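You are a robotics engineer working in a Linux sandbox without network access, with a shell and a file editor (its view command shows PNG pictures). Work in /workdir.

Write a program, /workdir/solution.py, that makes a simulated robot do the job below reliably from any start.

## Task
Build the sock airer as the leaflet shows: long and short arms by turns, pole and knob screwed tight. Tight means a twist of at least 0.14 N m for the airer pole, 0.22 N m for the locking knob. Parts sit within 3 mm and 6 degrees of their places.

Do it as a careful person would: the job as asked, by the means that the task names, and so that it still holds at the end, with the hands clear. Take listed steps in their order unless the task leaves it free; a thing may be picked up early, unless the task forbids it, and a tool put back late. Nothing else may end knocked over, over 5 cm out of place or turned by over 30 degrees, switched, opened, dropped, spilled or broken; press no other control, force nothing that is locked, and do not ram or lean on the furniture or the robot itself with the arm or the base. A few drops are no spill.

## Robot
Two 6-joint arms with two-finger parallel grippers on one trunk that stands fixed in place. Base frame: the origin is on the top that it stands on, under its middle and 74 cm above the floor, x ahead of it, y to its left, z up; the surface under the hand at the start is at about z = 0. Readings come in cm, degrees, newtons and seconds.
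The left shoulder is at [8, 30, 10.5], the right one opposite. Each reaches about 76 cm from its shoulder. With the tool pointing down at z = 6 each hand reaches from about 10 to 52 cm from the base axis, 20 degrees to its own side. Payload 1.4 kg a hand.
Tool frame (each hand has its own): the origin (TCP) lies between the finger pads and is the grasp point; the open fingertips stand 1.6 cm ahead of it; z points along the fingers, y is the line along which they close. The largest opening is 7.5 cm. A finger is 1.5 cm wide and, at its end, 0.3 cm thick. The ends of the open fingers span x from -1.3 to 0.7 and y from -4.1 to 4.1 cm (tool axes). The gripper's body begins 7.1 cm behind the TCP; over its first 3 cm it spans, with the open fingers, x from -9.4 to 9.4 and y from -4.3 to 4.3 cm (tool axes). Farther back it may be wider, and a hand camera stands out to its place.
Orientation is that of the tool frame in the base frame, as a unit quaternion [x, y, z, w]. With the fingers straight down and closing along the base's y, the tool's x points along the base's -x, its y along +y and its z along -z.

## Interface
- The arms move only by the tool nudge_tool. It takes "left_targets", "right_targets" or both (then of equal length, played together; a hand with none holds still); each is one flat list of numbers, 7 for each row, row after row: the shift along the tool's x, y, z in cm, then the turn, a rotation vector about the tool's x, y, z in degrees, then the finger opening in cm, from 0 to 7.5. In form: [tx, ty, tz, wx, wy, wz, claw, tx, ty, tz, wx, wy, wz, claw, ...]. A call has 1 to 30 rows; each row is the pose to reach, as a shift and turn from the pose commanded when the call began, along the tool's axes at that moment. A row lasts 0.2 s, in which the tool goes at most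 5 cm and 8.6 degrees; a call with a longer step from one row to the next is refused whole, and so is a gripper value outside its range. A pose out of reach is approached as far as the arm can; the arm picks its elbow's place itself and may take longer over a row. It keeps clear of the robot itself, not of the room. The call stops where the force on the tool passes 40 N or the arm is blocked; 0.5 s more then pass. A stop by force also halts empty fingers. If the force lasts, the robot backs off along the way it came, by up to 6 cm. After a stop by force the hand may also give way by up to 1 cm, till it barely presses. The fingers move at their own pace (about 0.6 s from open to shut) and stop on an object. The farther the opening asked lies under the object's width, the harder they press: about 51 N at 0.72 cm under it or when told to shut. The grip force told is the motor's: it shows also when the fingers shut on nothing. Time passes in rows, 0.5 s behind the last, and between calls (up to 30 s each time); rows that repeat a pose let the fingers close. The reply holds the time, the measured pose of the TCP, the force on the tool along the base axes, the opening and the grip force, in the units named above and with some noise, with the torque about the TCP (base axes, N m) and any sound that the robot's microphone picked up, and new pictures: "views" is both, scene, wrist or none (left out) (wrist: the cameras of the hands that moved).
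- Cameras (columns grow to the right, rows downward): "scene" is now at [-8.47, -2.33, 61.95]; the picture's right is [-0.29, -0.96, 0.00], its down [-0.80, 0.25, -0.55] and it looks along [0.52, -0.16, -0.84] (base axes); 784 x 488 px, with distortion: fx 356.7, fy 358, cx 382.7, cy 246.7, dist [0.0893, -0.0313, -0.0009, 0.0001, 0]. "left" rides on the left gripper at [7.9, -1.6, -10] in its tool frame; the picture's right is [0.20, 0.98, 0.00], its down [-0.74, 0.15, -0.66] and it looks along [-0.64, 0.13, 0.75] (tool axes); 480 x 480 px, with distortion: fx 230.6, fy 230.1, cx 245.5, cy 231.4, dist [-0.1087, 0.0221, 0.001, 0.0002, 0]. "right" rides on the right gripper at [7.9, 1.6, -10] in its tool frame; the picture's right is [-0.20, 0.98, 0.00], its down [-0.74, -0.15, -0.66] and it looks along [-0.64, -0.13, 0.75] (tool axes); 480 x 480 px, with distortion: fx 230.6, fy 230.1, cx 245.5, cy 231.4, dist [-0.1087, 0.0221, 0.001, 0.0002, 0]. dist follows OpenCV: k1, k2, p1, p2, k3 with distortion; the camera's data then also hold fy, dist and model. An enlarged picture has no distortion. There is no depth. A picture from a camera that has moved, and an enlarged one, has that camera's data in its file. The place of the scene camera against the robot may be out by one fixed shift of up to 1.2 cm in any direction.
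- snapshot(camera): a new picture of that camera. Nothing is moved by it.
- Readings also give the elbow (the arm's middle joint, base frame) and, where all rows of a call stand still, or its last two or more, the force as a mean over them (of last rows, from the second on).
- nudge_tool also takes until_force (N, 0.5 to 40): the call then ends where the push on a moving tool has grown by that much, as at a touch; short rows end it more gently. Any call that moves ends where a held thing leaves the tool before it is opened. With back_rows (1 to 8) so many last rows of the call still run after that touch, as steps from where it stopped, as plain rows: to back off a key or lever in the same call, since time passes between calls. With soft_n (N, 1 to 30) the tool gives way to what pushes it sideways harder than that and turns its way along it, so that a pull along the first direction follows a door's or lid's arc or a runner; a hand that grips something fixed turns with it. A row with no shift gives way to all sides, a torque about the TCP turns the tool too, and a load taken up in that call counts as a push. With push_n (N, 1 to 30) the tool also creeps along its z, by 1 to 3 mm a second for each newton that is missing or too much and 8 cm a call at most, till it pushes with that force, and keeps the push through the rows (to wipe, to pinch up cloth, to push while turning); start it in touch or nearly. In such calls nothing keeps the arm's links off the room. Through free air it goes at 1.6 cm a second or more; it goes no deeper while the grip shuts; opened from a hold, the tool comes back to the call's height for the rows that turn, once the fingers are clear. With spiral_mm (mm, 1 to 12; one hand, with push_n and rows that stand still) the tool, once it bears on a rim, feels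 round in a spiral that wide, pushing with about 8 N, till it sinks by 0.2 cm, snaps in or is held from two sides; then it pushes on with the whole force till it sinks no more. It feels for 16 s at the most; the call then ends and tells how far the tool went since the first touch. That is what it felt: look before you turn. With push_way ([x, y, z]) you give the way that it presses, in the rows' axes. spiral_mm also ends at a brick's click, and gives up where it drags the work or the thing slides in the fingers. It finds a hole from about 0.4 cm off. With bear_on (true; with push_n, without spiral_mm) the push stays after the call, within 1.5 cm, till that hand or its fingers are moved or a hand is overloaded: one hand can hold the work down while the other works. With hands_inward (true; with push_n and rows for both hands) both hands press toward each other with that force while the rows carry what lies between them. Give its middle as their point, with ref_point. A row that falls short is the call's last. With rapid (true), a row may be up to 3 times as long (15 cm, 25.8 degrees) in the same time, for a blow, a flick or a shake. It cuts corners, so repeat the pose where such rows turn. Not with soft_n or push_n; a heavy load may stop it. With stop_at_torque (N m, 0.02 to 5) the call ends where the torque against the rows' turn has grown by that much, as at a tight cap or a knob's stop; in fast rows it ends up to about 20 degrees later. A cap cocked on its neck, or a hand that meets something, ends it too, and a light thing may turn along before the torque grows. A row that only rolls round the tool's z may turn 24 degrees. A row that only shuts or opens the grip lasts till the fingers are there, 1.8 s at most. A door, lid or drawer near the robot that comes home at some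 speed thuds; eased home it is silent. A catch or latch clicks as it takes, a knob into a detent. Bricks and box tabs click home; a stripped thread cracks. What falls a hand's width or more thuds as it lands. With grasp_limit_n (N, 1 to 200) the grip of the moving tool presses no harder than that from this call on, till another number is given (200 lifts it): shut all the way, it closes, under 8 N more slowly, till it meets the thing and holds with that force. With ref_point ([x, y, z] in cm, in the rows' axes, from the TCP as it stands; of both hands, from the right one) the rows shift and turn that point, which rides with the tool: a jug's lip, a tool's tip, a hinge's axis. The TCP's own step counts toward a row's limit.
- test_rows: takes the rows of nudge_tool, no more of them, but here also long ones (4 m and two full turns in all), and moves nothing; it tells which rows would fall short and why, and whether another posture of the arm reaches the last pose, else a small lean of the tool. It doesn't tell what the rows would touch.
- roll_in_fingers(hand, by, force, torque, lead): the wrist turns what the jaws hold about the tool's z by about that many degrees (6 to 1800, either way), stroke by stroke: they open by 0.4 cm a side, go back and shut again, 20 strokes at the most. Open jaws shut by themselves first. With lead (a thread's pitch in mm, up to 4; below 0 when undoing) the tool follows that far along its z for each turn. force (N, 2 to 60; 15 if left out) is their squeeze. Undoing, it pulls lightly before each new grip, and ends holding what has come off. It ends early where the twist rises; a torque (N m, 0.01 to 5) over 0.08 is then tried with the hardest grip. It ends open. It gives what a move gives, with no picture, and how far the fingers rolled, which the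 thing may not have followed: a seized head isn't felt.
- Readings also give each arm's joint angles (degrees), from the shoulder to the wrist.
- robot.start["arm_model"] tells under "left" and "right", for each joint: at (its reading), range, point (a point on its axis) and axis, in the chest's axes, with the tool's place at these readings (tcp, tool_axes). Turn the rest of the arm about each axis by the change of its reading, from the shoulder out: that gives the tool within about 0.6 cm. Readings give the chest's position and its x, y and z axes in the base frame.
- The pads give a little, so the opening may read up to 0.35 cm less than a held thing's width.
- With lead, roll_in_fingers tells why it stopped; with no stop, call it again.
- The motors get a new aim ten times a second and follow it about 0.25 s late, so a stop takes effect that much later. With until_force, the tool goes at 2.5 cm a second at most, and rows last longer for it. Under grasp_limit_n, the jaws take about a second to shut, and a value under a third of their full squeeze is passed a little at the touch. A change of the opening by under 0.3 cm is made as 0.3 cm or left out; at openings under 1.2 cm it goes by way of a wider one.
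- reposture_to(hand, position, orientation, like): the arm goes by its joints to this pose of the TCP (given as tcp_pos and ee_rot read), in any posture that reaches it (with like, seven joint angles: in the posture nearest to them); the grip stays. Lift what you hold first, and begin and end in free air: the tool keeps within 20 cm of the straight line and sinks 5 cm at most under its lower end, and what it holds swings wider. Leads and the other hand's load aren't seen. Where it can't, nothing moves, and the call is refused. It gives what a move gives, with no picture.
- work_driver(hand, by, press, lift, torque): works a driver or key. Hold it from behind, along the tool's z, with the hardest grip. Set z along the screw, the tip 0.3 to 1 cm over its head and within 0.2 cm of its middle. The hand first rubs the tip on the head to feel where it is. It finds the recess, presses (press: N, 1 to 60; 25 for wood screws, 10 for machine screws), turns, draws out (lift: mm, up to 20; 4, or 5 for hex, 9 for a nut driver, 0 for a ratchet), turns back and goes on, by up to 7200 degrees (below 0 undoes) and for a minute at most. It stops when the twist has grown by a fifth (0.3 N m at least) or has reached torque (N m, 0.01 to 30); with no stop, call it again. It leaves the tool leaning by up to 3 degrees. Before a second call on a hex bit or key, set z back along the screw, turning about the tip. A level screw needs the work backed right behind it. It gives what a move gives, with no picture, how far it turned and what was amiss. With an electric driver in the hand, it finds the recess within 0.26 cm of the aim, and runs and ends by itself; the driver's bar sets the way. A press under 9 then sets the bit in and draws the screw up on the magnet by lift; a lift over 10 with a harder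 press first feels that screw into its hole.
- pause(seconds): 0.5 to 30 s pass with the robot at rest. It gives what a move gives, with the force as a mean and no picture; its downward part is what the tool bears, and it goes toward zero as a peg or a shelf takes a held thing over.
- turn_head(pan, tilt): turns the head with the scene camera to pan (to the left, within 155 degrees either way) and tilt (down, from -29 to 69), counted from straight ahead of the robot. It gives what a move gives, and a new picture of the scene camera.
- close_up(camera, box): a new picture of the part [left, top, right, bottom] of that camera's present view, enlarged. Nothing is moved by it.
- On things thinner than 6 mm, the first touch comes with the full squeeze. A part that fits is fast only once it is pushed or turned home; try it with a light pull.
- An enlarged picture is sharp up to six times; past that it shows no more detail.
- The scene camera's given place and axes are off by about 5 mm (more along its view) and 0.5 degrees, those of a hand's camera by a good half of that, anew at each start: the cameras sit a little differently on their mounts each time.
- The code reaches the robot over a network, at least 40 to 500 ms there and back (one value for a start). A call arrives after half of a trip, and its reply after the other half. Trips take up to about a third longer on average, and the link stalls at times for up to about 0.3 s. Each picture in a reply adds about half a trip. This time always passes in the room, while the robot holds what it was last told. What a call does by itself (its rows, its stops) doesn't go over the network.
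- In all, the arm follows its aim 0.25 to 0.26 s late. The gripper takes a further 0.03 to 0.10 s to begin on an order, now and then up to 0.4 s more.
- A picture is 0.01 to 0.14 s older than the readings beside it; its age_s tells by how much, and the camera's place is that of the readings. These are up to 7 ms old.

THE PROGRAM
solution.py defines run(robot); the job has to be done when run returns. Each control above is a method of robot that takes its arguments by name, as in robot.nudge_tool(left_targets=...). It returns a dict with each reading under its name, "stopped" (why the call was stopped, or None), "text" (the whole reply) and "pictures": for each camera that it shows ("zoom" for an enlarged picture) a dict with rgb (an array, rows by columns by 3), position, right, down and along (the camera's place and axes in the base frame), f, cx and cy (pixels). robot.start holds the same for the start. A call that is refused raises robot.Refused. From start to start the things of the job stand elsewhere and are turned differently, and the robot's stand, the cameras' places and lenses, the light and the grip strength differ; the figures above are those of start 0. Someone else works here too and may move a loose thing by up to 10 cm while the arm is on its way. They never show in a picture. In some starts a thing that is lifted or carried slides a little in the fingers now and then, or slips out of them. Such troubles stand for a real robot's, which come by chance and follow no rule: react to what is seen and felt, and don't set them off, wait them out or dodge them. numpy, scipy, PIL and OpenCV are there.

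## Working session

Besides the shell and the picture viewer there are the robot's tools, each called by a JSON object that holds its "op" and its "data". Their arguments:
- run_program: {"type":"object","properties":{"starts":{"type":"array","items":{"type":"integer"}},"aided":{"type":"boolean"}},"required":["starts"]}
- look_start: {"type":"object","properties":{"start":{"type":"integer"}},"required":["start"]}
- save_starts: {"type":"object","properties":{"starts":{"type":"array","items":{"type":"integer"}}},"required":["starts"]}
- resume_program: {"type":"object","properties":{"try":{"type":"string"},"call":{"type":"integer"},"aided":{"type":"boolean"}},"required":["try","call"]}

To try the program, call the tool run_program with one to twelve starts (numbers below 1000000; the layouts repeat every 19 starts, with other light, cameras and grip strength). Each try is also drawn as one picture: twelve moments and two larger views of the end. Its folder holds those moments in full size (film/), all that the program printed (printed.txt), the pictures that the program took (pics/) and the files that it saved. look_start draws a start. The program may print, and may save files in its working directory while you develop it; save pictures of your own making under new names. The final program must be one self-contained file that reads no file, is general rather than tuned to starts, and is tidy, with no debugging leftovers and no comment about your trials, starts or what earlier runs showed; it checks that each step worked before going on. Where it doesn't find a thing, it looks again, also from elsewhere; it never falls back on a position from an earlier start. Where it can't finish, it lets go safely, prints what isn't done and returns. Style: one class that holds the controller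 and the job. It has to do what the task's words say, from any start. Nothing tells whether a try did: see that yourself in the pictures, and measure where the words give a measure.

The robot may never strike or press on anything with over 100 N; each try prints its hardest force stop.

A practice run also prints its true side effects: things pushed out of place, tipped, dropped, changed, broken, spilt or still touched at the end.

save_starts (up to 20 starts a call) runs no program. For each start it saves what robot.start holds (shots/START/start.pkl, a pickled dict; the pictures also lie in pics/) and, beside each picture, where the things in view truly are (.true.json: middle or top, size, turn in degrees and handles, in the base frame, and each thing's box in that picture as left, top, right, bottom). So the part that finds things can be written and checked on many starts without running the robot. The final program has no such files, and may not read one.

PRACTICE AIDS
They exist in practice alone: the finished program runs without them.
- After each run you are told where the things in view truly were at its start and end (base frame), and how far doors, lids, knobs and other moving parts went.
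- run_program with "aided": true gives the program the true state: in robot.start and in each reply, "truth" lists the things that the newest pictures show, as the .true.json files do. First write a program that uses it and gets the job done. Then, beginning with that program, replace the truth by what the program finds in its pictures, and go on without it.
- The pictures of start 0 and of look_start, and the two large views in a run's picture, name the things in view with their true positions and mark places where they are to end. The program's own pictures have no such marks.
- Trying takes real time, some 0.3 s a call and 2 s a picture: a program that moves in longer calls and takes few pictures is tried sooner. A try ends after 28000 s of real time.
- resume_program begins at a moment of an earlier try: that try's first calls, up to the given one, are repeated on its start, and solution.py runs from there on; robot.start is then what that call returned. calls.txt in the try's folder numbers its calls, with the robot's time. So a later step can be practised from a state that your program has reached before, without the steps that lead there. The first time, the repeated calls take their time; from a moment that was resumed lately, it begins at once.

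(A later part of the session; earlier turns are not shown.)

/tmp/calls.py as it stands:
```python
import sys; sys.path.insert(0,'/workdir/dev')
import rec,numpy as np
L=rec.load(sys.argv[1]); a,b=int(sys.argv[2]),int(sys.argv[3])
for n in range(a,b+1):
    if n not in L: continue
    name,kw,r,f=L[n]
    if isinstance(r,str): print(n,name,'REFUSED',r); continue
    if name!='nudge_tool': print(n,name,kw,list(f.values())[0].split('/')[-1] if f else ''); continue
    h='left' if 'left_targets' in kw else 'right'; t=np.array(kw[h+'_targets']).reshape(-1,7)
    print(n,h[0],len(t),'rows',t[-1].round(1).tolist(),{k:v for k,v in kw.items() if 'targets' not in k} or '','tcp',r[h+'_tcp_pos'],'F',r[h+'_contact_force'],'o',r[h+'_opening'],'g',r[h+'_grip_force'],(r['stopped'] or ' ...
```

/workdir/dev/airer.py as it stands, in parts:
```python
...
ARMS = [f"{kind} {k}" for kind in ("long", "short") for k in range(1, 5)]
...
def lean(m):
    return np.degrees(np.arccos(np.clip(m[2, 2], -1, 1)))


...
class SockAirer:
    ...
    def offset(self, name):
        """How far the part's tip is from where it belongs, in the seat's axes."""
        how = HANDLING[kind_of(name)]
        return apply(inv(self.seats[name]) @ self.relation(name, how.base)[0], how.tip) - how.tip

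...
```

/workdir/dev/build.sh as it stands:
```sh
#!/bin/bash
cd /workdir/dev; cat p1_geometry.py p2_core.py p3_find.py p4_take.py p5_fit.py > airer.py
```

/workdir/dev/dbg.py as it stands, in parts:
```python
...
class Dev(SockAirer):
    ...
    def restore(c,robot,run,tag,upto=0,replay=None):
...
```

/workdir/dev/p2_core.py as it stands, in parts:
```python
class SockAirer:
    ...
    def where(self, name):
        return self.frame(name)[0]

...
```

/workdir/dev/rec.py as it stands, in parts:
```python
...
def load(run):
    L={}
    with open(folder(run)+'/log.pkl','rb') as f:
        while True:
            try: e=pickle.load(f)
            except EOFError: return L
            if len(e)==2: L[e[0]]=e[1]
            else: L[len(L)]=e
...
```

View /tmp/m.png

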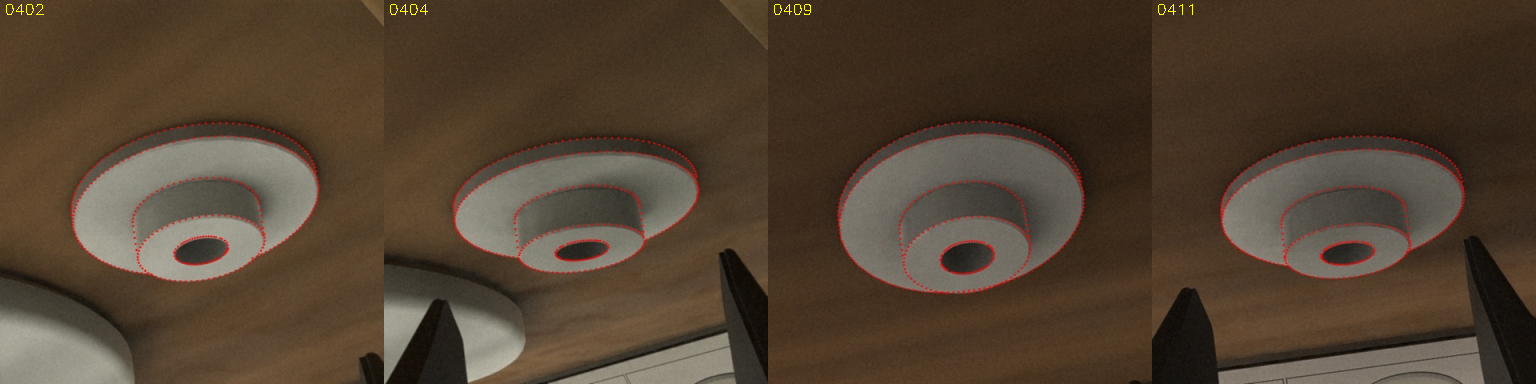

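```bash
cd /workdir; for k in 100 101 103 109; do echo == $k; grep -E "watch long 3" runs/021_start$k/dev.txt | tail -3 | cut -c1-150; done; cat > /tmp/offs.py <<'E'
import sys; sys.path.insert(0,'/workdir/dev')
from dbg import *
for k in sys.argv[1:]:
  for tag in ('long4','short4','cover','end'):
    try: s=Dev.restore(None,'021_start'+k,tag)
    except Exception as e: continue
    print(k,tag,' '.join(f"{n.replace(' ','')}:{s.offset(n).round(2)}{lean(s.where(n)):.0f}".replace(' ',',').replace(',,',',') for n in ARMS if n in s.seats and n in s.parts))
E
python3 /tmp/offs.py 100 101 103
```

```text
== 100
[220] watch long 3 off [-0.03 -0.01  2.46] [ 0.  -0.1  0.1] sd 0.01 F[3.0, 0.7, 2.8] Tz -0.04 o0.82 g39.9 
[223] watch long 3 off [ 0.01 -0.05  0.02] [-0.6 -1.4  0.1] sd 0.02 F[1.4, -0.6, 8.0] Tz -0.01 o0.82 g38.8 
[229] watch long 3 off [-0.06 -0.07 -0.1 ] [-0.4 -0.1  0.2] sd 0.03 F[1.3, -1.5, -2.6] Tz 0.07 o2.62 g0.1 
== 101
[241] watch long 3 off [ 0.01 -0.04  2.48] [-0.4 -0.4  1.4] sd 0.01 F[3.2, 0.5, 3.2] Tz 0.01 o0.82 g39.9 
[244] watch long 3 off [0.03 0.02 0.04] [ 0.5 -1.4 -0.1] sd 0.02 F[4.5, -0.4, 6.3] Tz 0.06 o0.82 g40.0 
[250] watch long 3 off [ 0.02 -0.07 -0.09] [-0.4 -0.8  0.2] sd 0.03 F[-0.1, -1.0, -2.5] Tz 0.07 o2.62 g0.1 
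== 103
[237] watch long 3 off [-0.04 -0.04  2.34] [0.1 0.  0.1] sd 0.01 F[4.4, -0.8, 3.8] Tz -0.01 o0.82 g40.2 
[240] watch long 3 off [ 0.01 -0.01  0.04] [-0.2 -1.5  0.1] sd 0.02 F[3.9, -0.8, 4.0] Tz 0.01 o0.82 g40.7 
[246] watch long 3 off [-0.08 -0.03 -0.02] [-0.1  0.3  0.1] sd 0.03 F[3.8, -0.1, 2.8] Tz -0.02 o2.62 g0.1 
== 109
[228] watch long 3 off [ 0.02 -0.03  2.16] [-0.1 -0.1  1.2] sd 0.01 F[4.5, 2.1, 3.9] Tz -0.06 o0.81 g41.2 
[231] watch long 3 off [ 0.03 -0.02  0.04] [-0.2 -1.3  0.8] sd 0.02 F[3.3, 0.8, 4.1] Tz 0.0 o0.81 g41.1 
[237] watch long 3 off [-0.07 -0.33 -0.08] [-4.8  0.7  0.3] sd 0.04 F[2.7, 1.2, 1.9] Tz 0.08 o2.61 g0.0 
100 long4 long1:[-0.29,-0.01,0.06]2 long2:[-0.05,-0.,,0.08]4 long3:[-0.06,-0.07,-0.1,]1
100 short4 long1:[-0.03,0.,,0.07]2 long2:[-0.01,0.03,0.06]2 long3:[-0.04,-0.06,0.05]2 long4:[-0.03,-0.08,0.05]2 short1:[-0.04,0.02,0.06]2 short2:[-0.04,0.03,0.07]2 short3:[-0.1,,0.04,0.03]2
100 cover long1:[-0.05,-0.01,-0.03]2 long2:[-0.04,0.04,0.02]2 long3:[,0.15,-0.1,-0.15]2 long4:[,0.04,-0.02,0.13]2 short1:[0.03,0.04,0.06]2 short2:[-0.05,0.11,-0.07]2 short3:[,0.04,0.03,-0.05]2 short4:[-0.05,0.01,0.08]2
100 end long1:[-0.06,-0.01,0.07]3 long2:[0.01,0.05,0.03]2 long3:[0.06,0.05,0.02]1 long4:[-0.01,-0.11,0.01]2 short1:[-0.01,0.,,0.05]2 short2:[-0.01,-0.04,0.03]1 short3:[0.19,0.08,0.03]1 short4:[-0.,,0.03,0.05]0
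101 long4 long1:[-0.04,-0.02,0.05]2 long2:[-0.28,0.03,0.06]4 long3:[,0.02,-0.07,-0.09]1
101 short4 long1:[-0.04,0.02,0.07]2 long2:[-0.01,0.04,0.06]2 long3:[-0.14,-0.11,0.04]2 long4:[-0.02,-0.11,0.06]2 short1:[-0.04,0.01,0.06]2 short2:[-0.06,0.04,0.08]3 short3:[-0.12,0.05,0.07]2
101 cover long1:[-0.09,0.01,-0.01]2 long2:[-0.04,0.04,0.08]3 long3:[,0.13,-0.09,-0.07]2 long4:[,0.01,-0.11,0.12]3 short1:[0.04,0.03,0.14]2 short2:[-0.05,0.17,-0.06]2 short3:[0.11,0.03,0.01]3 short4:[-0.05,-0.03,0.1,]2
101 end long1:[-0.07,-0.07,0.07]0 long2:[0.03,0.08,0.01]2 long3:[0.1,0.07,0.03]6 long4:[-0.08,-0.14,-0.02]3 short1:[-0.02,-0.,,0.05]1 short2:[-0.01,-0.02,-0.01]0 short3:[0.15,0.11,0.02]2 short4:[,0.03,-0.01,0.06]1
103 long4 long1:[-0.04,-0.06,0.05]3 long2:[-0.27,0.03,0.04]3 long3:[-0.08,-0.03,-0.02]1
103 short4 long1:[-0.02,-0.02,0.08]2 long2:[-0.01,0.03,0.06]2 long3:[-0.06,-0.05,0.05]2 long4:[-0.01,-0.13,0.06]3 short1:[-0.02,-0.02,0.06]2 short2:[-0.03,0.,,0.09]2 short3:[-0.07,0.06,0.06]3
103 cover long1:[-0.1,-0.01,-0.02]2 long2:[-0.,,0.09,0.02]2 long3:[,0.18,-0.06,-0.11]2 long4:[,0.02,-0.02,0.2,]3 short1:[0.07,0.01,0.14]2 short2:[-0.06,0.13,-0.05]2 short3:[-0.07,0.02,0.09]2 short4:[-0.07,0.04,0.12]2
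103 end long1:[-0.04,-0.05,0.08]1 long2:[-0.05,0.1,,0.02]3 long3:[0.1,0.05,0.04]6 long4:[-0.07,-0.15,-0.02]3 short1:[-0.08,-0.,,0.01]2 short2:[-0.05,-0.03,0.01]1 short3:[0.16,0.09,0.06]2 short4:[0.15,0.04,0.05]2
```

```bash
cd /workdir; for k in 108; do echo == $k; awk '/PRINT The pole is fitted/{f=1} f{print; n++} n>110{exit}' runs/021_start$k/dev.txt | cut -c1-200; done
```

```text
== 108
PRINT The pole is fitted.
== checkpoint hub call 111 t=232.3
-- pick hub right from None mid [23.2 27.4  1.6] lean 0 low 0.0 x [ 0.99 -0.12 -0.  ] hold [-0.  -0.4  2.3] tilt 35 proper
[114] fit right x4.4 hub:0.82 sur 2.6
[116] fit right x3.5 hub:0.76 sur 2.3
[117] at hub right dev [0.05 0.04 0.02] [-0.2 -0.2  0. ] sd 0.11 F[-3.1, -11.7, -0.7] Tz 0.04 o7.5 g0.0 
[118] shut hub right dev [-0.09 -0.03  0.03] [ 0.1 -0.1  0.1] sd 0.11 F[-2.6, -8.9, 0.2] Tz 0.02 o5.68 g32.9 
[120] fit right x3.2 hub:0.78 sur 2.1
[120] held hub right dev [0.09 0.   0.11] [-0.2 -0.7  0.1] sd 0.08 F[-1.4, -2.4, -1.5] Tz -0.03 o5.68 g33.0 
PRINT Setback: the right arm was stopped in row 5 (right hand): the held thing left the tool; the commanded pose is now the measured one.
== RECOVER the right arm was stopped in row 5 (right hand): the held thing left the tool; the commanded pose is now the measured one
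== checkpoint rec121 call 121 t=255.0
[126] fit scene x5.7 foot:0.98 sur 0.2
[127] fit scene x6.0 hub:0.14 sur 3.3
[128] fit scene x5.3 long1:0.98 sur 0.3
[129] fit scene x5.2 long2:0.99 sur 0.2
[130] fit scene x5.1 long3:0.96 sur 0.1
[131] fit scene x5.1 long4:0.99 sur 0.1
[132] fit scene x6.1 short1:0.97 sur 0.2
[133] fit scene x6.0 short2:0.97 sur 0.2
[134] fit scene x6.1 short3:0.97 sur 0.1
[135] fit scene x6.1 short4:0.98 sur 0.2
[136] fit scene x6.1 cover:0.89 sur 0.3
   TRUE airer hub [24.4, 24.1, 1.6] 170.0 0 [0.0, 3.2]
   TRUE hub cover [41.8, -3.2, 0.7] -14.0 0 [0.0, 1.3]
   TRUE locking knob [34.0, -43.5, 1.5] 55.0 68 [-1.2, 4.2]
   missing ['hub', 'knob'] done 1
== checkpoint hub call 137 t=269.6
[139] fit scene x6.1 hub:44.69 sur 3.0
[139] fit scene x6.1 hub:306.99 sur 2.0
[139] fit scene x6.1 hub:345.23 sur 0.0
-- identify hub scene: mid [24.5 24.2  1.6] lean 0 low 0.0 x [ 0.98 -0.18 -0.  ]
[140] fit scene x6.0 knob:9.05 sur 7.0
[140] fit scene x6.0 knob:34.65 sur 7.0
-- identify knob scene: mid [ 34.2 -43.4   1.6] lean 69 low 0.0 x [ 0.37 -0.02 -0.93]
-- pick hub right from None mid [24.6 24.2  1.6] lean 0 low 0.0 x [ 0.98 -0.18 -0.  ] hold [-0.  -0.3  2.3] tilt 30 proper
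[143] fit right x4.2 hub:0.80 sur 0.7
[145] fit right x3.6 hub:0.73 sur 4.7
[146] at hub right dev [-0.03 -0.03 -0.02] [-0.1 -0.1 -0.4] sd 0.09 F[-1.7, -6.2, -1.0] Tz 0.05 o7.47 g0.1 
[147] shut hub right dev [-0.16 -0.12  0.  ] [ 0.  -0.4 -0.3] sd 0.09 F[3.4, 6.2, 5.1] Tz -0.01 o5.68 g33.1 
[149] fit right x3.2 hub:0.73 sur 0.9
[149] held hub right dev [-0.11  0.    0.06] [-0.3 -0.7 -0.3] sd 0.07 F[-0.7, 0.0, -1.1] Tz -0.04 o5.68 g32.7 
PRINT Setback: the right arm was stopped in row 6 (right hand): the held thing left the tool; the commanded pose is now the measured one.
== RECOVER the right arm was stopped in row 6 (right hand): the held thing left the tool; the commanded pose is now the measured one
== checkpoint rec150 call 150 t=333.4
[155] fit scene x5.7 foot:0.98 sur 0.2
[156] fit scene x6.0 hub:0.13 sur 4.1
[157] fit scene x5.3 long1:0.98 sur 0.3
[158] fit scene x5.2 long2:0.99 sur 0.1
[159] fit scene x5.1 long3:0.96 sur 0.0
[160] fit scene x5.1 long4:0.99 sur 0.3
[161] fit scene x6.1 short1:0.97 sur 0.2
[162] fit scene x6.0 short2:0.97 sur 0.1
[163] fit scene x6.1 short3:0.97 sur 0.0
[164] fit scene x6.1 short4:0.98 sur 0.1
[165] fit scene x6.1 cover:0.89 sur 0.2
[166] fit scene x6.0 knob:0.75 sur 0.5
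   TRUE hub cover [41.8, -3.2, 0.7] -14.0 0 [0.0, 1.3]
   TRUE locking knob [34.0, -43.5, 1.5] 55.0 68 [-1.2, 4.2]
   missing ['hub'] done 1
== checkpoint hub call 167 t=349.3
-- identify hub scene: None
-- identify hub scene: None
-- identify hub scene: None
-- identify hub scene: None
-- identify hub scene: None
-- identify hub scene: None
PRINT Setback: the left hand can't reach that far.
== RECOVER the left hand can't reach that far
== checkpoint rec194 call 194 t=501.6
[198] fit scene x5.8 foot:0.98 sur 0.1
[199] fit scene x5.4 long1:0.98 sur 0.3
[200] fit scene x5.2 long2:0.98 sur 0.1
[201] fit scene x5.2 long3:0.96 sur 0.2
[202] fit scene x5.1 long4:0.99 sur 0.1
[203] fit scene x6.1 short1:0.97 sur 0.1
[204] fit scene x6.0 short2:0.97 sur 0.3
[205] fit scene x6.1 short3:0.97 sur 0.2
[206] fit scene x6.1 short4:0.98 sur 0.1
[207] fit scene x6.0 cover:0.90 sur 0.2
[208] fit scene x6.1 knob:0.72 sur 0.2
   TRUE hub cover [41.8, -3.2, 0.7] -14.0 0 [0.0, 1.3]
   TRUE locking knob [34.0, -43.5, 1.5] 55.0 68 [-1.2, 4.2]
   missing ['hub'] done 1
== checkpoint hub call 209 t=585.5
-- identify hub scene: None
-- identify hub scene: None
-- identify hub scene: None
-- identify hub scene: None
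-- identify hub scene: None
-- identify hub scene: None
PRINT Setback: the left hand can't reach that far.
== RECOVER the left hand can't reach that far
== checkpoint rec236 call 236 t=747.3
[240] fit scene x5.7 foot:0.97 sur 0.1
[241] fit scene x5.4 long1:0.98 sur 0.2
[242] fit scene x5.2 long2:0.99 sur 0.1
[243] fit scene x5.2 long3:0.96 sur 0.1
[244] fit scene x5.1 long4:0.98 sur 0.1
[245] fit scene x6.1 short1:0.97 sur 0.1
[246] fit scene x6.1 short2:0.97 sur 0.1
[247] fit scene x6.1 short3:0.97 sur 0.0
[248] fit scene x6.1 short4:0.96 sur 0.2
[249] fit scene x6.0 cover:0.88 sur 0.1
[250] fit scene x6.1 knob:0.73 sur 0.2
   TRUE hub cover [41.8, -3.2, 0.7] -14.0 0 [0.0, 1.3]
   TRUE locking knob [34.0, -43.5, 1.5] 55.0 68 [-1.2, 4.2]
   missing ['hub'] done 1
== checkpoint hub call 251 t=835.5
-- identify hub scene: None
-- identify hub scene: None
```

View /workdir/runs/021_start108/film.png

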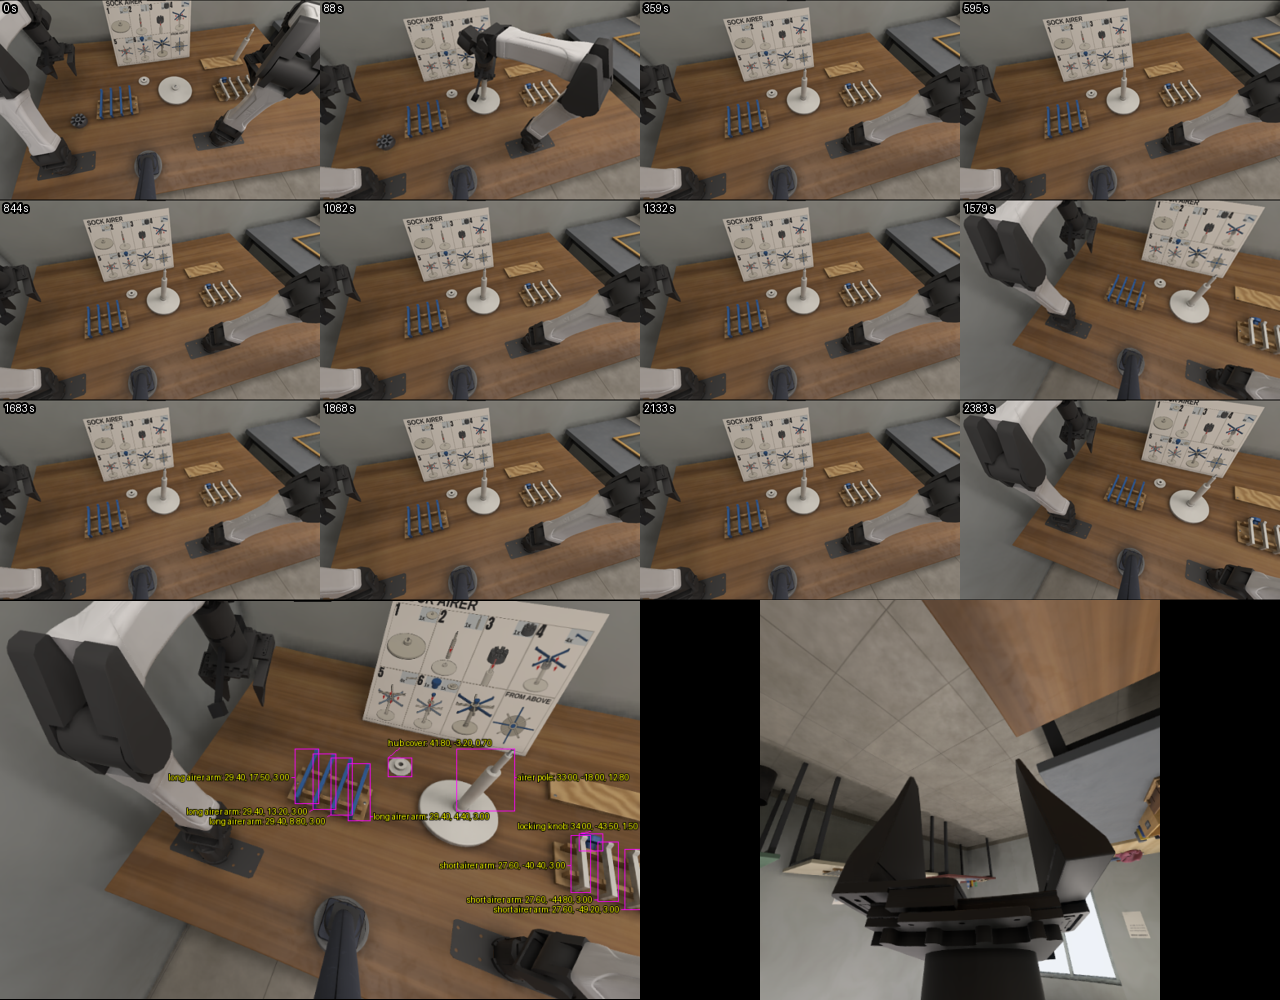

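```bash
cd /workdir; python3 /tmp/calls.py 021_start108 118 123 | cut -c1-330; python3 /tmp/calls.py 021_start108 147 152 | cut -c1-330; grep -n "left the tool" runs/021_start107/dev.txt | cut -c1-100; head -60 runs/021_start107/dev.txt | grep -vE "fit scene" | cut -c1-200; cat runs/021_start108/calls.txt | sed -n '119,123p;148,152p' | cut -c1-200; ls runs/021_start108 runs/021_start108/film
```

```text
118 r 1 rows [0, 0, 0, 0, 0, 0, 0] {'grasp_limit_n': 40} tcp [22.93, 26.99, 3.01] F [-2.6, -8.9, 0.2] o 5.68 g 32.9 
119 r 7 rows [-0.9, 0.1, -5.2, 0.0, 0.0, -0.0, 0.0]  tcp [22.88, 26.87, 3.49] F [-1.4, -2.4, -1.5] o 5.68 g 33.0 
120 close_up {'camera': 'right', 'box': [172, 138, 317, 267]} 0120_zoom.png
121 r 20 rows [21.8, -14.7, -43.7, 42.1, -1.8, 58.3, 0.0]  tcp [27.86, 20.45, 12.22] F [1.0, 0.6, -0.5] o 0.0 g 14.2 stopped in row 5 (right hand): the held thing left the tool; the commanded pose is now the measured one
122 r 1 rows [0.0, 0.0, 0.0, 0.0, 0.0, 0.0, 7.5]  tcp [27.83, 20.46, 12.2] F [-0.7, 0.2, -0.5] o 7.47 g 0.0 
123 r 1 rows [-0.0, -0.0, -0.0, 0.1, 0.0, 0.2, 7.5]  tcp [27.83, 20.46, 12.2] F [-0.1, -0.3, -0.1] o 7.47 g 0.0 
147 r 1 rows [0, 0, 0, 0, 0, 0, 0] {'grasp_limit_n': 40} tcp [24.17, 24.0, 2.93] F [3.4, 6.2, 5.1] o 5.68 g 33.1 
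148 r 7 rows [-0.8, 0.1, -5.3, 0.0, 0.0, -0.0, 0.0]  tcp [23.75, 21.97, 7.47] F [-0.7, 0.0, -1.1] o 5.68 g 32.7 
149 close_up {'camera': 'right', 'box': [172, 136, 316, 270]} 0149_zoom.png
150 r 17 rows [22.5, -15.6, -35.5, 35.5, -1.4, 59.1, 0.0]  tcp [31.57, 12.48, 15.49] F [3.1, 4.2, 2.1] o 0.0 g 40.0 stopped in row 6 (right hand): the held thing left the tool; the commanded pose is now the measured one
151 r 1 rows [0.0, 0.0, 0.0, 0.0, 0.0, 0.0, 7.5]  tcp [31.56, 12.44, 15.4] F [-0.1, -0.2, -0.2] o 7.5 g 0.1  heard: thud
152 r 1 rows [-0.1, 0.0, -0.1, -0.0, -0.2, 0.0, 7.5]  tcp [31.55, 12.51, 15.45] F [4.3, 4.9, 1.9] o 7.5 g 0.0 
27:PRINT Setback: the right arm was stopped in row 7 (right hand): the held thing left the tool; the
28:== RECOVER the right arm was stopped in row 7 (right hand): the held thing left the tool; the com
33:[32] held pole right dev [-2.3   0.04 -4.32] [-3.1  2.9  1.7] sd 0.12 F[-0.8, 0.2, -0.1] Tz -0.01
34:PRINT Setback: the right arm was stopped in row 6 (right hand): the held thing left the tool; the
35:== RECOVER the right arm was stopped in row 6 (right hand): the held thing left the tool; the com
== checkpoint pole call 17 t=8.8
-- pick pole right from None mid [ 44.5 -59.5  10.3] lean 0 low 0.9 x [ 1. -0. -0.] hold [ 0.  0. 12.] tilt 35 proper
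[20] fit right x2.0 pole:0.91 sur 2.4
[22] fit right x1.5 pole:0.91 sur 2.9
[25] at pole right dev [0.03 0.04 0.09] [-0.3 -0.4 -0.1] sd 0.25 F[5.8, -3.3, 3.2] Tz -0.05 o6.5 g0.0 
[26] shut pole right dev [0.33 0.06 0.02] [-0.3  0.3 -0.3] sd 0.24 F[1.7, -0.5, 0.8] Tz -0.03 o2.38 g35.7 
[28] fit right x1.3 pole:0.99 sur 1.9
[28] held pole right dev [0.33 0.08 0.04] [ 0.1 -0.4 -0.6] sd 0.11 F[3.8, -2.5, -0.7] Tz 0.04 o2.38 g35.0 
PRINT Setback: the right arm was stopped in row 7 (right hand): the held thing left the tool; the commanded pose is now the measured one.
== RECOVER the right arm was stopped in row 7 (right hand): the held thing left the tool; the commanded pose is now the measured one
== checkpoint rec29 call 29 t=47.0
[30] fit right x1.3 pole:0.24 sur 5.2
[31] fit right x1.1 pole:0.51 sur 6.3
[32] fit right x1.0 pole:0.78 sur 5.0
[32] held pole right dev [-2.3   0.04 -4.32] [-3.1  2.9  1.7] sd 0.12 F[-0.8, 0.2, -0.1] Tz -0.01 o1.12 g35.6 stopped in row 7 (right hand): the held thing left the tool; the commanded pose is now the
PRINT Setback: the right arm was stopped in row 6 (right hand): the held thing left the tool; the commanded pose is now the measured one.
== RECOVER the right arm was stopped in row 6 (right hand): the held thing left the tool; the commanded pose is now the measured one
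== checkpoint rec33 call 33 t=50.6
   TRUE short airer arm [15.3, -54.2, 2.3] 13.0 90 [0.0, 4.6]
   TRUE airer pole [29.8, -55.3, 3.4] -62.0 76 [-0.1, 6.8]
   missing ['pole', 'short 4'] done 0
== checkpoint pole call 50 t=56.8
-- identify pole scene: mid [ 31.5 -54.9   3.1] lean 82 low 0.5 x [-0.1  -0.09 -0.99]
-- identify short 4 scene: mid [ 22.1 -48.4   4.4] lean 106 low 3.2 x [-0.99  0.07  0.09]
-- pick pole right from None mid [ 31.3 -55.1   3.1] lean 82 low 0.5 x [-0.1  -0.09 -0.99] hold [-0.7  0.   5.6] tilt 50 
119 249.6 s nudge_tool
120 250.0 s close_up
121 255.0 s nudge_tool
122 256.6 s nudge_tool
123 257.7 s nudge_tool
148 327.8 s nudge_tool
149 328.2 s close_up
150 333.4 s nudge_tool
151 335.4 s nudge_tool
152 336.5 s nudge_tool
runs/021_start108:
calls.txt
ck_end.pkl
ck_hub.pkl
ck_pole.pkl
ck_rec121.pkl
ck_rec150.pkl
ck_rec194.pkl
ck_rec236.pkl
ck_rec278.pkl
ck_rec320.pkl
ck_rec362.pkl
ck_rec404.pkl
ck_rec446.pkl
dev.txt
film
film.png
img
log.pkl
ov
pics
printed.txt
solution.py

runs/021_start108/film:
00_0s.png
01_88s.png
02_359s.png
03_595s.png
04_844s.png
05_1082s.png
06_1332s.png
07_1579s.png
08_1683s.png
09_1868s.png
10_2133s.png
11_2383s.png
```

```bash
cd /workdir; cat > /tmp/short.py <<'E'
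import sys,glob,os; sys.path.insert(0,'/workdir/dev')
import rec,re,collections
C=collections.Counter(); ex={}
for d in sorted(glob.glob('/workdir/runs/'+sys.argv[1]+'*')):
    L=rec.load(os.path.basename(d))
    for n,(name,kw,r,f) in L.items():
        if isinstance(r,str): k='REFUSED '+re.sub(r'[-\d.]+','#',r); C[k]+=1; ex.setdefault(k,[]).append((d[-3:],n)); continue
        if name!='nudge_tool': continue
        for l in r['text'].split('\n'):
            if re.match(r'\s*(time_s|left_|right_|chest|head)',l): continue
            k=re.sub(r'[-\d.]+','#',l)[:330]; C[k]+=1; ex.setdefault(k,[]).append((d[-3:],n))
for k,v in C.most_common(): print(v,k,ex[k][:6])
E
python3 /tmp/short.py 021; python3 - <<'E'
import sys; sys.path.insert(0,'/workdir/dev')
import rec
print(rec.load('021_start108')[119][2]['text'])
E
```

```text
4710 right joints allow a turn about the tool's z of: [#, #] [('100', 2), ('100', 18), ('100', 19), ('100', 21), ('100', 23), ('100', 24)]
560 left joints allow a turn about the tool's z of: [#, #] [('100', 1), ('101', 1), ('101', 114), ('101', 116), ('101', 118), ('101', 119)]
95 stops so far: #, the hardest at # N [('102', 1067), ('102', 1068), ('102', 1069), ('102', 1071), ('102', 1072), ('102', 1081)]
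50 right hand out of reach, approached as far as the arm can: row # (row #: the arm would meet the robot's body; short by # cm and # degrees) [('111', 510), ('111', 512), ('111', 514), ('111', 515), ('111', 516), ('111', 528)]
15 stopped in row # (right hand): the torque grew by the amount asked; the commanded pose is now the measured one [('100', 104), ('100', 547), ('101', 100), ('101', 581), ('102', 100), ('103', 104)]
8 heard: thud [('102', 535), ('102', 1083), ('105', 808), ('105', 909), ('106', 557), ('107', 940)]
4 stopped in row # (right hand): the held thing left the tool; the commanded pose is now the measured one [('107', 29), ('107', 33), ('108', 121), ('108', 150)]
3 the right upper arm leant on something, up to # N [('111', 463), ('111', 464), ('111', 465)]
2 stopped in row # (right hand): the force on the tool passed its limit at # N (the readings are from after the stop); the commanded pose is now the measured one [('102', 1067), ('109', 540)]
1 heard: thud, thud, thud, thud [('106', 735)]
1 right hand out of reach, approached as far as the arm can: row # (row #: the arm would meet the other arm; short by # cm and # degrees) [('108', 119)]
time_s: 249.6
left_tcp_pos: [32.99, 32.91, 18.87]
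left_ee_rot: [-0.046, 0.984, 0.009, 0.171]
left_contact_force: [0.6, -0.9, 0.7]
left_wrist_torque: [0.02, 0.0, -0.01]
left_opening: 7.5
left_grip_force: 0.0
left_joint angles: [-6.1, -7.1, 0.0, 96.4, 70.9, 89.9, -0.8]
left_elbow: [4.8, 29.91, 36.69]
right_tcp_pos: [22.88, 26.87, 3.49]
right_ee_rot: [-0.624, 0.718, 0.215, 0.221]
right_contact_force: [-1.4, -2.4, -1.5]
right_wrist_torque: [0.05, -0.05, -0.03]
right_opening: 5.68
right_grip_force: 33.0
right_joint angles: [71.9, 55.9, 0.0, 47.1, 41.8, 82.2, -7.7]
right_elbow: [13.38, -7.3, 25.31]
right hand out of reach, approached as far as the arm can: row 2 (row 2: the arm would meet the other arm; short by 0.5 cm and 0.0 degrees)
right joints allow a turn about the tool's z of: [130.0, -110.0]
chest position: [0.0, -0.02, 10.5]
chest axes: [[1.0, 0.0, 0.0], [0.0, 1.0, 0.0], [0.0, 0.0, 1.0]]
head pan, tilt: [-15.9, 55.0]
```

```bash
cd /workdir; grep -E "^-- |PRINT|TRUE|down" runs/021_start107/dev.txt | sed -n '5,50p' | cut -c1-190; echo; grep -E -A14 "checkpoint knob" runs/021_start111/dev.txt | head -50| cut -c1-190
```

```text
   TRUE airer pole [29.8, -55.3, 3.4] -62.0 76 [-0.1, 6.8]
-- identify pole scene: mid [ 31.5 -54.9   3.1] lean 82 low 0.5 x [-0.1  -0.09 -0.99]
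-- identify short 4 scene: mid [ 22.1 -48.4   4.4] lean 106 low 3.2 x [-0.99  0.07  0.09]
-- pick pole right from None mid [ 31.3 -55.1   3.1] lean 82 low 0.5 x [-0.1  -0.09 -0.99] hold [-0.7  0.   5.6] tilt 50 
-- pick pole left from right mid [29.9  7.3 23.6] lean 80 low 20.7 x [-0.66  0.75  0.09] hold [ 0.9  0.  11.8] tilt 100 
-- pick pole right from left mid [31.1 -0.  26.2] lean 90 low 24.9 x [-0.54  0.81 -0.22] hold [-0.7  0.2  5.6] tilt 50 
-- pick pole left from right mid [31.5  0.1 26.2] lean 91 low 24.9 x [-0.53  0.82 -0.23] hold [ 0.9  0.  11.8] tilt 100 
-- pick pole right from left mid [31.2  0.1 26.4] lean 90 low 25.1 x [-0.54  0.81 -0.23] hold [-0.7  0.2  5.6] tilt 50 
-- pick pole left from right mid [31.3  0.1 26.3] lean 90 low 25.0 x [-0.54  0.81 -0.23] hold [ 0.9  0.  11.8] tilt 100 
-- pick pole right from left mid [31.4  0.1 26. ] lean 90 low 24.7 x [-0.55  0.8  -0.22] hold [-0.7  0.2  5.6] tilt 50 
PRINT Setback: the pole can't be got into the right hold.
   TRUE short airer arm [15.3, -54.2, 2.3] 13.0 90 [0.0, 4.6]
   TRUE airer pole [-9.6, -61.6, 17.9] 160.0 71 [13.3, 22.4]
-- pick pole left from right mid [31.7  0.  26.5] lean 91 low 25.2 x [-0.53  0.82 -0.22] hold [ 0.9  0.  11.8] tilt 100 
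-- pick pole right from left mid [31.3  0.1 26.1] lean 90 low 24.8 x [-0.55  0.8  -0.22] hold [-0.7  0.2  5.6] tilt 50 
-- pick pole left from right mid [31.4  0.  26.1] lean 91 low 24.8 x [-0.54  0.81 -0.22] hold [ 0.9  0.  11.8] tilt 100 
-- pick pole right from left mid [31.3  0.  26.2] lean 91 low 24.9 x [-0.55  0.81 -0.22] hold [-0.7  0.2  5.6] tilt 50 
-- pick pole left from right mid [31.3  0.1 26.1] lean 90 low 24.8 x [-0.54  0.81 -0.23] hold [ 0.9  0.  11.8] tilt 100 
-- pick pole right from left mid [31.4  0.  26. ] lean 90 low 24.8 x [-0.54  0.81 -0.22] hold [-0.7  0.2  5.6] tilt 50 
-- pick pole left from right mid [31.4  0.1 26.1] lean 90 low 24.9 x [-0.54  0.81 -0.23] hold [ 0.9  0.  11.8] tilt 100 
PRINT Setback: the pole can't be got into the right hold.
   TRUE short airer arm [15.3, -54.2, 2.3] 13.0 90 [0.0, 4.6]
   TRUE airer pole [35.1, 32.3, 19.7] 95.0 121 [13.8, 25.6]
-- pick pole right from left mid [31.6  0.3 25.7] lean 91 low 24.4 x [-0.55  0.81 -0.2 ] hold [-0.7  0.2  5.6] tilt 50 
-- pick pole left from right mid [31.3  0.  26.2] lean 90 low 24.9 x [-0.54  0.81 -0.22] hold [ 0.9  0.  11.8] tilt 100 
-- pick pole right from left mid [31.4  0.1 26. ] lean 90 low 24.8 x [-0.55  0.81 -0.22] hold [-0.7  0.2  5.6] tilt 50 
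-- pick pole left from right mid [31.3  0.1 26.1] lean 91 low 24.8 x [-0.54  0.81 -0.23] hold [ 0.9  0.  11.8] tilt 100 
-- pick pole right from left mid [31.5  0.1 26. ] lean 90 low 24.7 x [-0.55  0.81 -0.22] hold [-0.7  0.2  5.6] tilt 50 
-- pick pole left from right mid [31.4  0.1 26. ] lean 91 low 24.7 x [-0.54  0.81 -0.23] hold [ 0.9  0.  11.8] tilt 100 
-- pick pole right from left mid [31.4  0.  26.1] lean 90 low 24.8 x [-0.54  0.81 -0.21] hold [-0.7  0.2  5.6] tilt 50 
PRINT Setback: the pole can't be got into the right hold.
   TRUE short airer arm [15.3, -54.2, 2.3] 13.0 90 [0.0, 4.6]
   TRUE airer pole [-9.4, -61.0, 17.3] 158.0 75 [13.5, 21.1]
-- pick pole left from right mid [31.   0.7 26.3] lean 91 low 25.0 x [-0.47  0.85 -0.22] hold [ 0.9  0.  11.8] tilt 100 
-- pick pole right from left mid [31.6 -0.  26. ] lean 90 low 24.8 x [-0.54  0.81 -0.22] hold [-0.7  0.2  5.6] tilt 50 
-- pick pole left from right mid [31.3  0.1 26.2] lean 91 low 24.9 x [-0.54  0.81 -0.23] hold [ 0.9  0.  11.8] tilt 100 
-- pick pole right from left mid [31.4  0.1 26.2] lean 90 low 24.9 x [-0.55  0.81 -0.22] hold [-0.7  0.2  5.6] tilt 50 
-- pick pole left from right mid [31.4  0.  26.2] lean 90 low 24.9 x [-0.54  0.81 -0.22] hold [ 0.9  0.  11.8] tilt 100 
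-- pick pole right from left mid [31.5  0.1 26.1] lean 90 low 24.8 x [-0.54  0.81 -0.22] hold [-0.7  0.2  5.6] tilt 50 
-- pick pole left from right mid [31.3  0.  26.2] lean 90 low 24.9 x [-0.54  0.81 -0.22] hold [ 0.9  0.  11.8] tilt 100 
PRINT Setback: the pole can't be got into the right hold.
   TRUE short airer arm [15.3, -54.2, 2.3] 13.0 90 [0.0, 4.6]
   TRUE airer pole [35.4, 32.2, 19.8] 96.0 121 [13.8, 25.7]
-- pick pole right from left mid [31.5 -0.  25.5] lean 91 low 24.2 x [-0.55  0.81 -0.21] hold [-0.7  0.2  5.6] tilt 50 
-- pick pole left from right mid [31.4  0.2 26.2] lean 91 low 24.9 x [-0.54  0.81 -0.22] hold [ 0.9  0.  11.8] tilt 100 
-- pick pole right from left mid [31.4  0.  26.1] lean 90 low 24.8 x [-0.54  0.81 -0.22] hold [-0.7  0.2  5.6] tilt 50 

== checkpoint knob call 493 t=844.2
-- pick knob right from None mid [ 39.2 -40.    1.6] lean 0 low 0.1 x [0.95 0.3  0.  ] hold [-0.3 -0.3  3. ] tilt 30 
[496] fit right x5.7 knob:1.00 sur 2.1
[498] fit right x4.9 knob:1.00 sur 3.2
[500] at knob right dev [-0.05 -0.06  0.12] [0.3 0.2 0.4] sd 0.06 F[-4.2, 3.8, 0.0] Tz -0.05 o5.89 g0.2 
[501] shut knob right dev [-0.05 -1.12  0.22] [3.2 0.3 2.9] sd 0.06 F[-8.4, 6.2, 0.2] Tz -0.5 o3.29 g40.7 
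[503] fit right x4.6 knob:0.92 sur 2.2
[503] held knob right dev [-0.    0.05  0.18] [-0.1 -0.6  0.9] sd 0.03 F[-0.2, 1.8, -3.4] Tz -0.03 o3.29 g40.6 
[505] fit right x4.6 knob:0.93 sur 0.5
[505] held knob right dev [0.   0.05 0.17] [-0.  -0.4  1. ] sd 0.03 F[-2.7, 3.3, -0.3] Tz -0.01 o3.29 g41.0 
[506] down knob at [ 20.89 -40.93   0.18] sd 0.23 F[0.7, -2.0, 6.0] Tz 0.04 o3.29 g40.7 
[509] fit right x5.4 knob:1.00 sur 1.0
-- pick knob right from None mid [ 21.  -41.    1.6] lean 0 low 0.0 x [ 0.34  0.94 -0.  ] hold [-0.1  0.6  2.9] tilt 40 proper
[511] fit right x5.6 knob:0.99 sur 3.3
[513] fit right x5.7 knob:0.99 sur 0.5
--
== checkpoint knob call 527 t=900.3
-- pick knob right from None mid [ 21.2 -41.1   1.6] lean 0 low -0.0 x [0.34 0.94 0.  ] hold [-0.1  0.6  2.9] tilt 40 proper
[529] fit right x5.6 knob:0.99 sur 1.2
[531] fit right x5.6 knob:0.96 sur 3.6
[534] at knob right dev [-0.12 -0.93 -8.48] [1.5 1.  3.2] sd 0.04 F[-0.3, -1.1, 1.6] Tz -0.07 o5.92 g0.0 
PRINT Setback: the right hand missed the knob.
== RECOVER the right hand missed the knob
== checkpoint rec535 call 535 t=916.9
[541] fit scene x6.0 foot:0.98 sur 0.1
[543] fit scene x6.0 cover:0.83 sur 0.0
[544] fit scene x6.1 knob:0.98 sur 0.2
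   TRUE locking knob [20.7, -41.5, 1.6] -155.0 0 [0.0, 3.1]
   missing [] done 11
== checkpoint knob call 545 t=926.1
-- pick knob right from None mid [ 21.2 -41.1   1.5] lean 0 low -0.0 x [0.34 0.94 0.  ] hold [-0.1  0.6  2.9] tilt 40 proper
[547] fit right x5.6 knob:0.98 sur 1.1
[549] fit right x5.6 knob:0.99 sur 0.6
[552] at knob right dev [-0.27 -0.76 -8.57] [1.1 1.1 2.5] sd 0.04 F[-0.2, -1.9, 1.4] Tz -0.03 o5.96 g0.0 
PRINT Setback: the right hand missed the knob.
== RECOVER the right hand missed the knob
== checkpoint rec553 call 553 t=942.9
[559] fit scene x6.0 foot:0.98 sur 0.1
[561] fit scene x6.0 cover:0.84 sur 0.0
[562] fit scene x6.1 knob:0.98 sur 0.2
   TRUE locking knob [20.7, -41.5, 1.6] -155.0 0 [0.0, 3.1]
   missing [] done 11
== checkpoint knob call 563 t=952.1
-- pick knob right from None mid [ 21.2 -41.1   1.5] lean 0 low -0.0 x [0.34 0.94 0.  ] hold [-0.1  0.6  2.9] tilt 40 proper
[565] fit right x5.6 knob:0.99 sur 1.2
[567] fit right x5.6 knob:0.98 sur 4.3
[570] at knob right dev [-0.16 -0.9  -8.41] [1.4 0.9 3.4] sd 0.04 F[0.6, 1.1, 0.8] Tz -0.04 o6.01 g0.0 
PRINT Setback: the right hand missed the knob.
== RECOVER the right hand missed the knob
== checkpoint rec571 call 571 t=968.8
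```

```bash
cd /workdir; python3 - <<'E'
import sys; sys.path.insert(0,'/workdir/dev')
import rec,re
L=rec.load('021_start111')
for n in list(range(452,470))+list(range(504,517)):
    name,kw,r,f=L[n]
    if name!='nudge_tool': continue
    h='left' if 'left_targets' in kw else 'right'
    print(n,h,len(kw[h+'_targets'])//7,r[h+'_tcp_pos'],r[h+'_joint angles'],r[h+'_elbow'],r[h+'_contact_force'],[l for l in r['text'].split('\n') if 'leant' in l or 'reach' in l])
print(L[0][2]['arm_model']['right'])
E
grep -E "^-- |PRINT|TRUE|down|missing" runs/021_start111/dev.txt | sed -n '18,50p' | cut -c1-190
```

```text
452 right 30 [51.15, -20.88, 24.82] [8.8, 25.2, 0.0, 49.4, 72.8, 94.6, 51.3] [19.09, -28.0, 34.41] [-6.1, -1.9, -5.7] []
453 right 8 [41.62, -13.73, 9.9] [21.6, 28.5, 0.0, 73.8, 73.7, 95.7, 56.8] [19.59, -24.6, 33.7] [-0.7, 0.8, 2.1] []
455 right 6 [42.14, -13.88, 4.89] [21.3, 30.9, 0.0, 81.6, 64.1, 96.0, 56.7] [20.49, -24.31, 33.19] [-0.6, -0.2, 1.9] []
457 right 4 [42.69, -14.23, 1.97] [20.5, 33.1, 0.0, 84.8, 58.6, 96.0, 56.1] [21.38, -24.2, 32.61] [-0.8, 0.9, 1.9] []
458 right 1 [42.7, -14.34, 1.9] [20.4, 33.1, 0.0, 85.2, 58.3, 96.0, 55.8] [21.4, -24.32, 32.61] [-1.4, -0.8, 1.9] []
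459 right 7 [42.12, -14.03, 7.21] [21.1, 30.2, 0.0, 77.4, 69.0, 96.0, 56.2] [20.3, -24.5, 33.28] [-0.3, 0.0, -2.8] []
461 right 6 [43.05, -11.88, 5.02] [24.2, 35.2, 0.0, 74.6, 64.1, 93.6, 32.8] [21.68, -22.91, 32.1] [-6.0, -2.7, -1.1] []
463 right 7 [43.2, -11.78, 1.89] [24.0, 36.6, 0.0, 79.5, 57.4, 92.9, 32.3] [22.19, -22.81, 31.7] [-1.6, -1.2, 1.8] ['the right upper arm leant on something, up to 10 N']
464 right 1 [43.22, -11.63, 1.92] [23.9, 36.6, 0.0, 79.6, 57.1, 92.2, 32.3] [22.19, -22.81, 31.7] [0.7, 1.2, 3.0] ['the right upper arm leant on something, up to 10 N']
465 right 6 [42.28, -11.59, 7.39] [24.5, 33.3, 0.0, 72.4, 68.1, 92.4, 32.7] [20.99, -23.19, 32.61] [1.0, 0.3, -2.3] ['the right upper arm leant on something, up to 10 N']
467 right 9 [39.91, -8.72, 8.22] [39.9, 29.3, 0.0, 78.1, 74.2, 123.0, 92.9] [17.4, -20.39, 33.5] [5.2, 4.7, 0.5] []
469 right 6 [41.76, -10.74, 4.29] [35.9, 30.1, 0.0, 85.7, 63.0, 123.0, 88.6] [18.41, -21.09, 33.29] [-0.5, -0.2, 2.5] []
504 right 17 [21.92, -41.26, 6.61] [-48.8, 20.8, 0.0, 107.3, 82.2, 79.5, 20.7] [13.5, -38.49, 35.21] [-2.7, 3.3, -0.3] []
506 right 7 [21.87, -41.31, 3.71] [-48.7, 24.2, 0.0, 110.1, 76.6, 79.9, 20.9] [14.5, -39.6, 34.61] [0.7, -2.0, 6.0] []
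507 right 1 [21.8, -41.32, 3.54] [-48.9, 24.9, 0.0, 110.0, 76.7, 79.9, 21.1] [14.6, -39.9, 34.39] [-1.1, 2.6, 1.3] []
508 right 6 [22.19, -43.23, 8.76] [-51.7, 12.9, 0.0, 106.4, 80.2, 78.9, 17.6] [10.89, -36.2, 36.21] [0.5, 1.4, -1.4] []
510 right 14 [16.3, -40.24, 10.12] [-73.9, -39.2, 0.0, 138.3, 68.8, 53.4, -53.9] [1.9, -15.91, 30.98] [1.0, -1.7, 1.8] ["right hand out of reach, approached as far as the arm can: row 13 (row 13: the arm would meet the robot's body; short by 0.5 cm and 3.0 degrees)"]
512 right 7 [16.3, -40.24, 10.12] [-73.9, -39.2, 0.0, 138.3, 68.8, 53.4, -53.9] [1.9, -15.91, 30.98] [0.1, -1.3, 2.4] ["right hand out of reach, approached as far as the arm can: row 1 (row 1: the arm would meet the robot's body; short by 0.4 cm and 0.0 degrees)"]
514 right 9 [16.3, -40.24, 10.12] [-73.9, -39.2, 0.0, 138.3, 68.8, 53.4, -53.9] [1.9, -15.91, 30.98] [1.5, -1.5, 2.5] ["right hand out of reach, approached as far as the arm can: row 1 (row 1: the arm would meet the robot's body; short by 0.5 cm and 0.0 degrees)"]
515 right 6 [16.3, -40.24, 10.12] [-73.9, -39.2, 0.0, 138.3, 68.8, 53.4, -53.9] [1.9, -15.91, 30.98] [1.1, -1.8, 2.9] ["right hand out of reach, approached as far as the arm can: row 1 (row 1: the arm would meet the robot's body; short by 0.8 cm and 1.0 degrees)"]
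516 right 6 [16.3, -40.24, 10.12] [-73.9, -39.2, 0.0, 138.3, 68.8, 53.4, -53.9] [1.9, -15.91, 30.98] [1.0, -0.8, 1.2] ["right hand out of reach, approached as far as the arm can: row 1 (row 1: the arm would meet the robot's body; short by 0.8 cm and 1.0 degrees)"]
{'at': [0.16, 24.81, 0.0, 72.75, 82.54, 89.81, 0.65], 'range': [[-148.0, 173.0], [-88.0, 118.0], [0.0, 0.0], [2.0, 175.0], [-88.0, 88.0], [2.0, 178.0], [-118.0, 118.0]], 'point': [[6.0, -30.0, -4.09], [8.0, -29.99, 0.0], [8.0, -29.99, 0.0], [19.08, -29.96, 23.97], [44.15, -29.89, 26.69], [48.09, -29.88, 19.29], [44.13, -29.88, 15.76]], 'axis': [[0.0, 0.0, 1.0], [-0.0029, 1.0, 0.0], [0.0, 0.0, 0.0], [-0.0029, 1.0, 0.0], [-0.0029, 1.0, 0.0], [-1.0, -0.0029, 0.0016], [-0.0016, 0.0034, -1.0]], 'slides': [False, False, False, False, False, False, False], 'tcp': [39.71, -29.8, 2.67], 'tool_axes': [[-1.0, 0.0084, 0.0016], [0.0084, 1.0, 0.0034], [-0.0016, 0.0034, -1.0]]}
   TRUE long airer arm [14.3, -6.3, 0.5] -73.0 90 [0.0, 0.9]
   missing ['long 4'] done 5
-- identify long 4 scene: mid [14.6 -6.   0.4] lean 90 low -0.1 x [ 0.29 -0.96  0.01]
-- pick long 4 left from None mid [14.6 -6.   0.4] lean 90 low -0.1 x [ 0.29 -0.96  0.01] hold [ 8.2  1.4 -0.6] tilt 90 
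-- pick long 4 right from left mid [32.1 13.4 10.8] lean 60 low 7.0 x [ 0.79 -0.49  0.36] hold [ 4.1  0.  -0.1] tilt 30 proper
PRINT The long 4 is fitted.
-- pick short 1 right from None mid [ 28.1 -50.    3. ] lean 0 low 1.1 x [ 1.  0. -0.] hold [ 4.1  0.  -0.1] tilt 30 proper
PRINT The short 1 is fitted.
-- pick short 2 right from None mid [ 28.1 -54.4   3. ] lean 0 low 1.1 x [ 1.  0. -0.] hold [ 4.1  0.  -0.1] tilt 30 proper
PRINT The short 2 is fitted.
-- pick short 3 right from None mid [ 28.2 -58.8   3. ] lean 0 low 1.1 x [ 1.  0. -0.] hold [ 4.1  0.  -0.1] tilt 30 proper
PRINT The short 3 is fitted.
-- pick short 4 right from None mid [ 28.2 -63.2   3. ] lean 0 low 1.1 x [ 1.  0. -0.] hold [ 4.1  0.  -0.1] tilt 30 proper
PRINT The short 4 is fitted.
-- pick cover right from None mid [ 43.  -13.4   0.6] lean 0 low -0.1 x [ 1.   -0.    0.01] hold [-0.2  0.1  2.3] tilt 10 
[463] down cover at [ 43.54 -10.9    0.02] sd 0.23 F[-1.6, -1.2, 1.8] Tz -0.08 o2.83 g40.1 
-- pick cover right from None mid [ 43.4 -11.2   0.6] lean 0 low 0.0 x [ 0.89  0.46 -0.  ] hold [-0.2  0.7  2.1] tilt 35 proper
PRINT The cover is fitted.
-- pick knob right from None mid [ 39.2 -40.    1.6] lean 0 low 0.1 x [0.95 0.3  0.  ] hold [-0.3 -0.3  3. ] tilt 30 
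[506] down knob at [ 20.89 -40.93   0.18] sd 0.23 F[0.7, -2.0, 6.0] Tz 0.04 o3.29 g40.7 
-- pick knob right from None mid [ 21.  -41.    1.6] lean 0 low 0.0 x [ 0.34  0.94 -0.  ] hold [-0.1  0.6  2.9] tilt 40 proper
PRINT Setback: the right hand missed the knob.
   TRUE locking knob [20.7, -41.5, 1.6] -155.0 0 [0.0, 3.1]
   missing [] done 11
-- pick knob right from None mid [ 21.2 -41.1   1.6] lean 0 low -0.0 x [0.34 0.94 0.  ] hold [-0.1  0.6  2.9] tilt 40 proper
PRINT Setback: the right hand missed the knob.
   TRUE locking knob [20.7, -41.5, 1.6] -155.0 0 [0.0, 3.1]
   missing [] done 11
-- pick knob right from None mid [ 21.2 -41.1   1.5] lean 0 low -0.0 x [0.34 0.94 0.  ] hold [-0.1  0.6  2.9] tilt 40 proper
PRINT Setback: the right hand missed the knob.
   TRUE locking knob [20.7, -41.5, 1.6] -155.0 0 [0.0, 3.1]
   missing [] done 11
-- pick knob right from None mid [ 21.2 -41.1   1.5] lean 0 low -0.0 x [0.34 0.94 0.  ] hold [-0.1  0.6  2.9] tilt 40 proper
```

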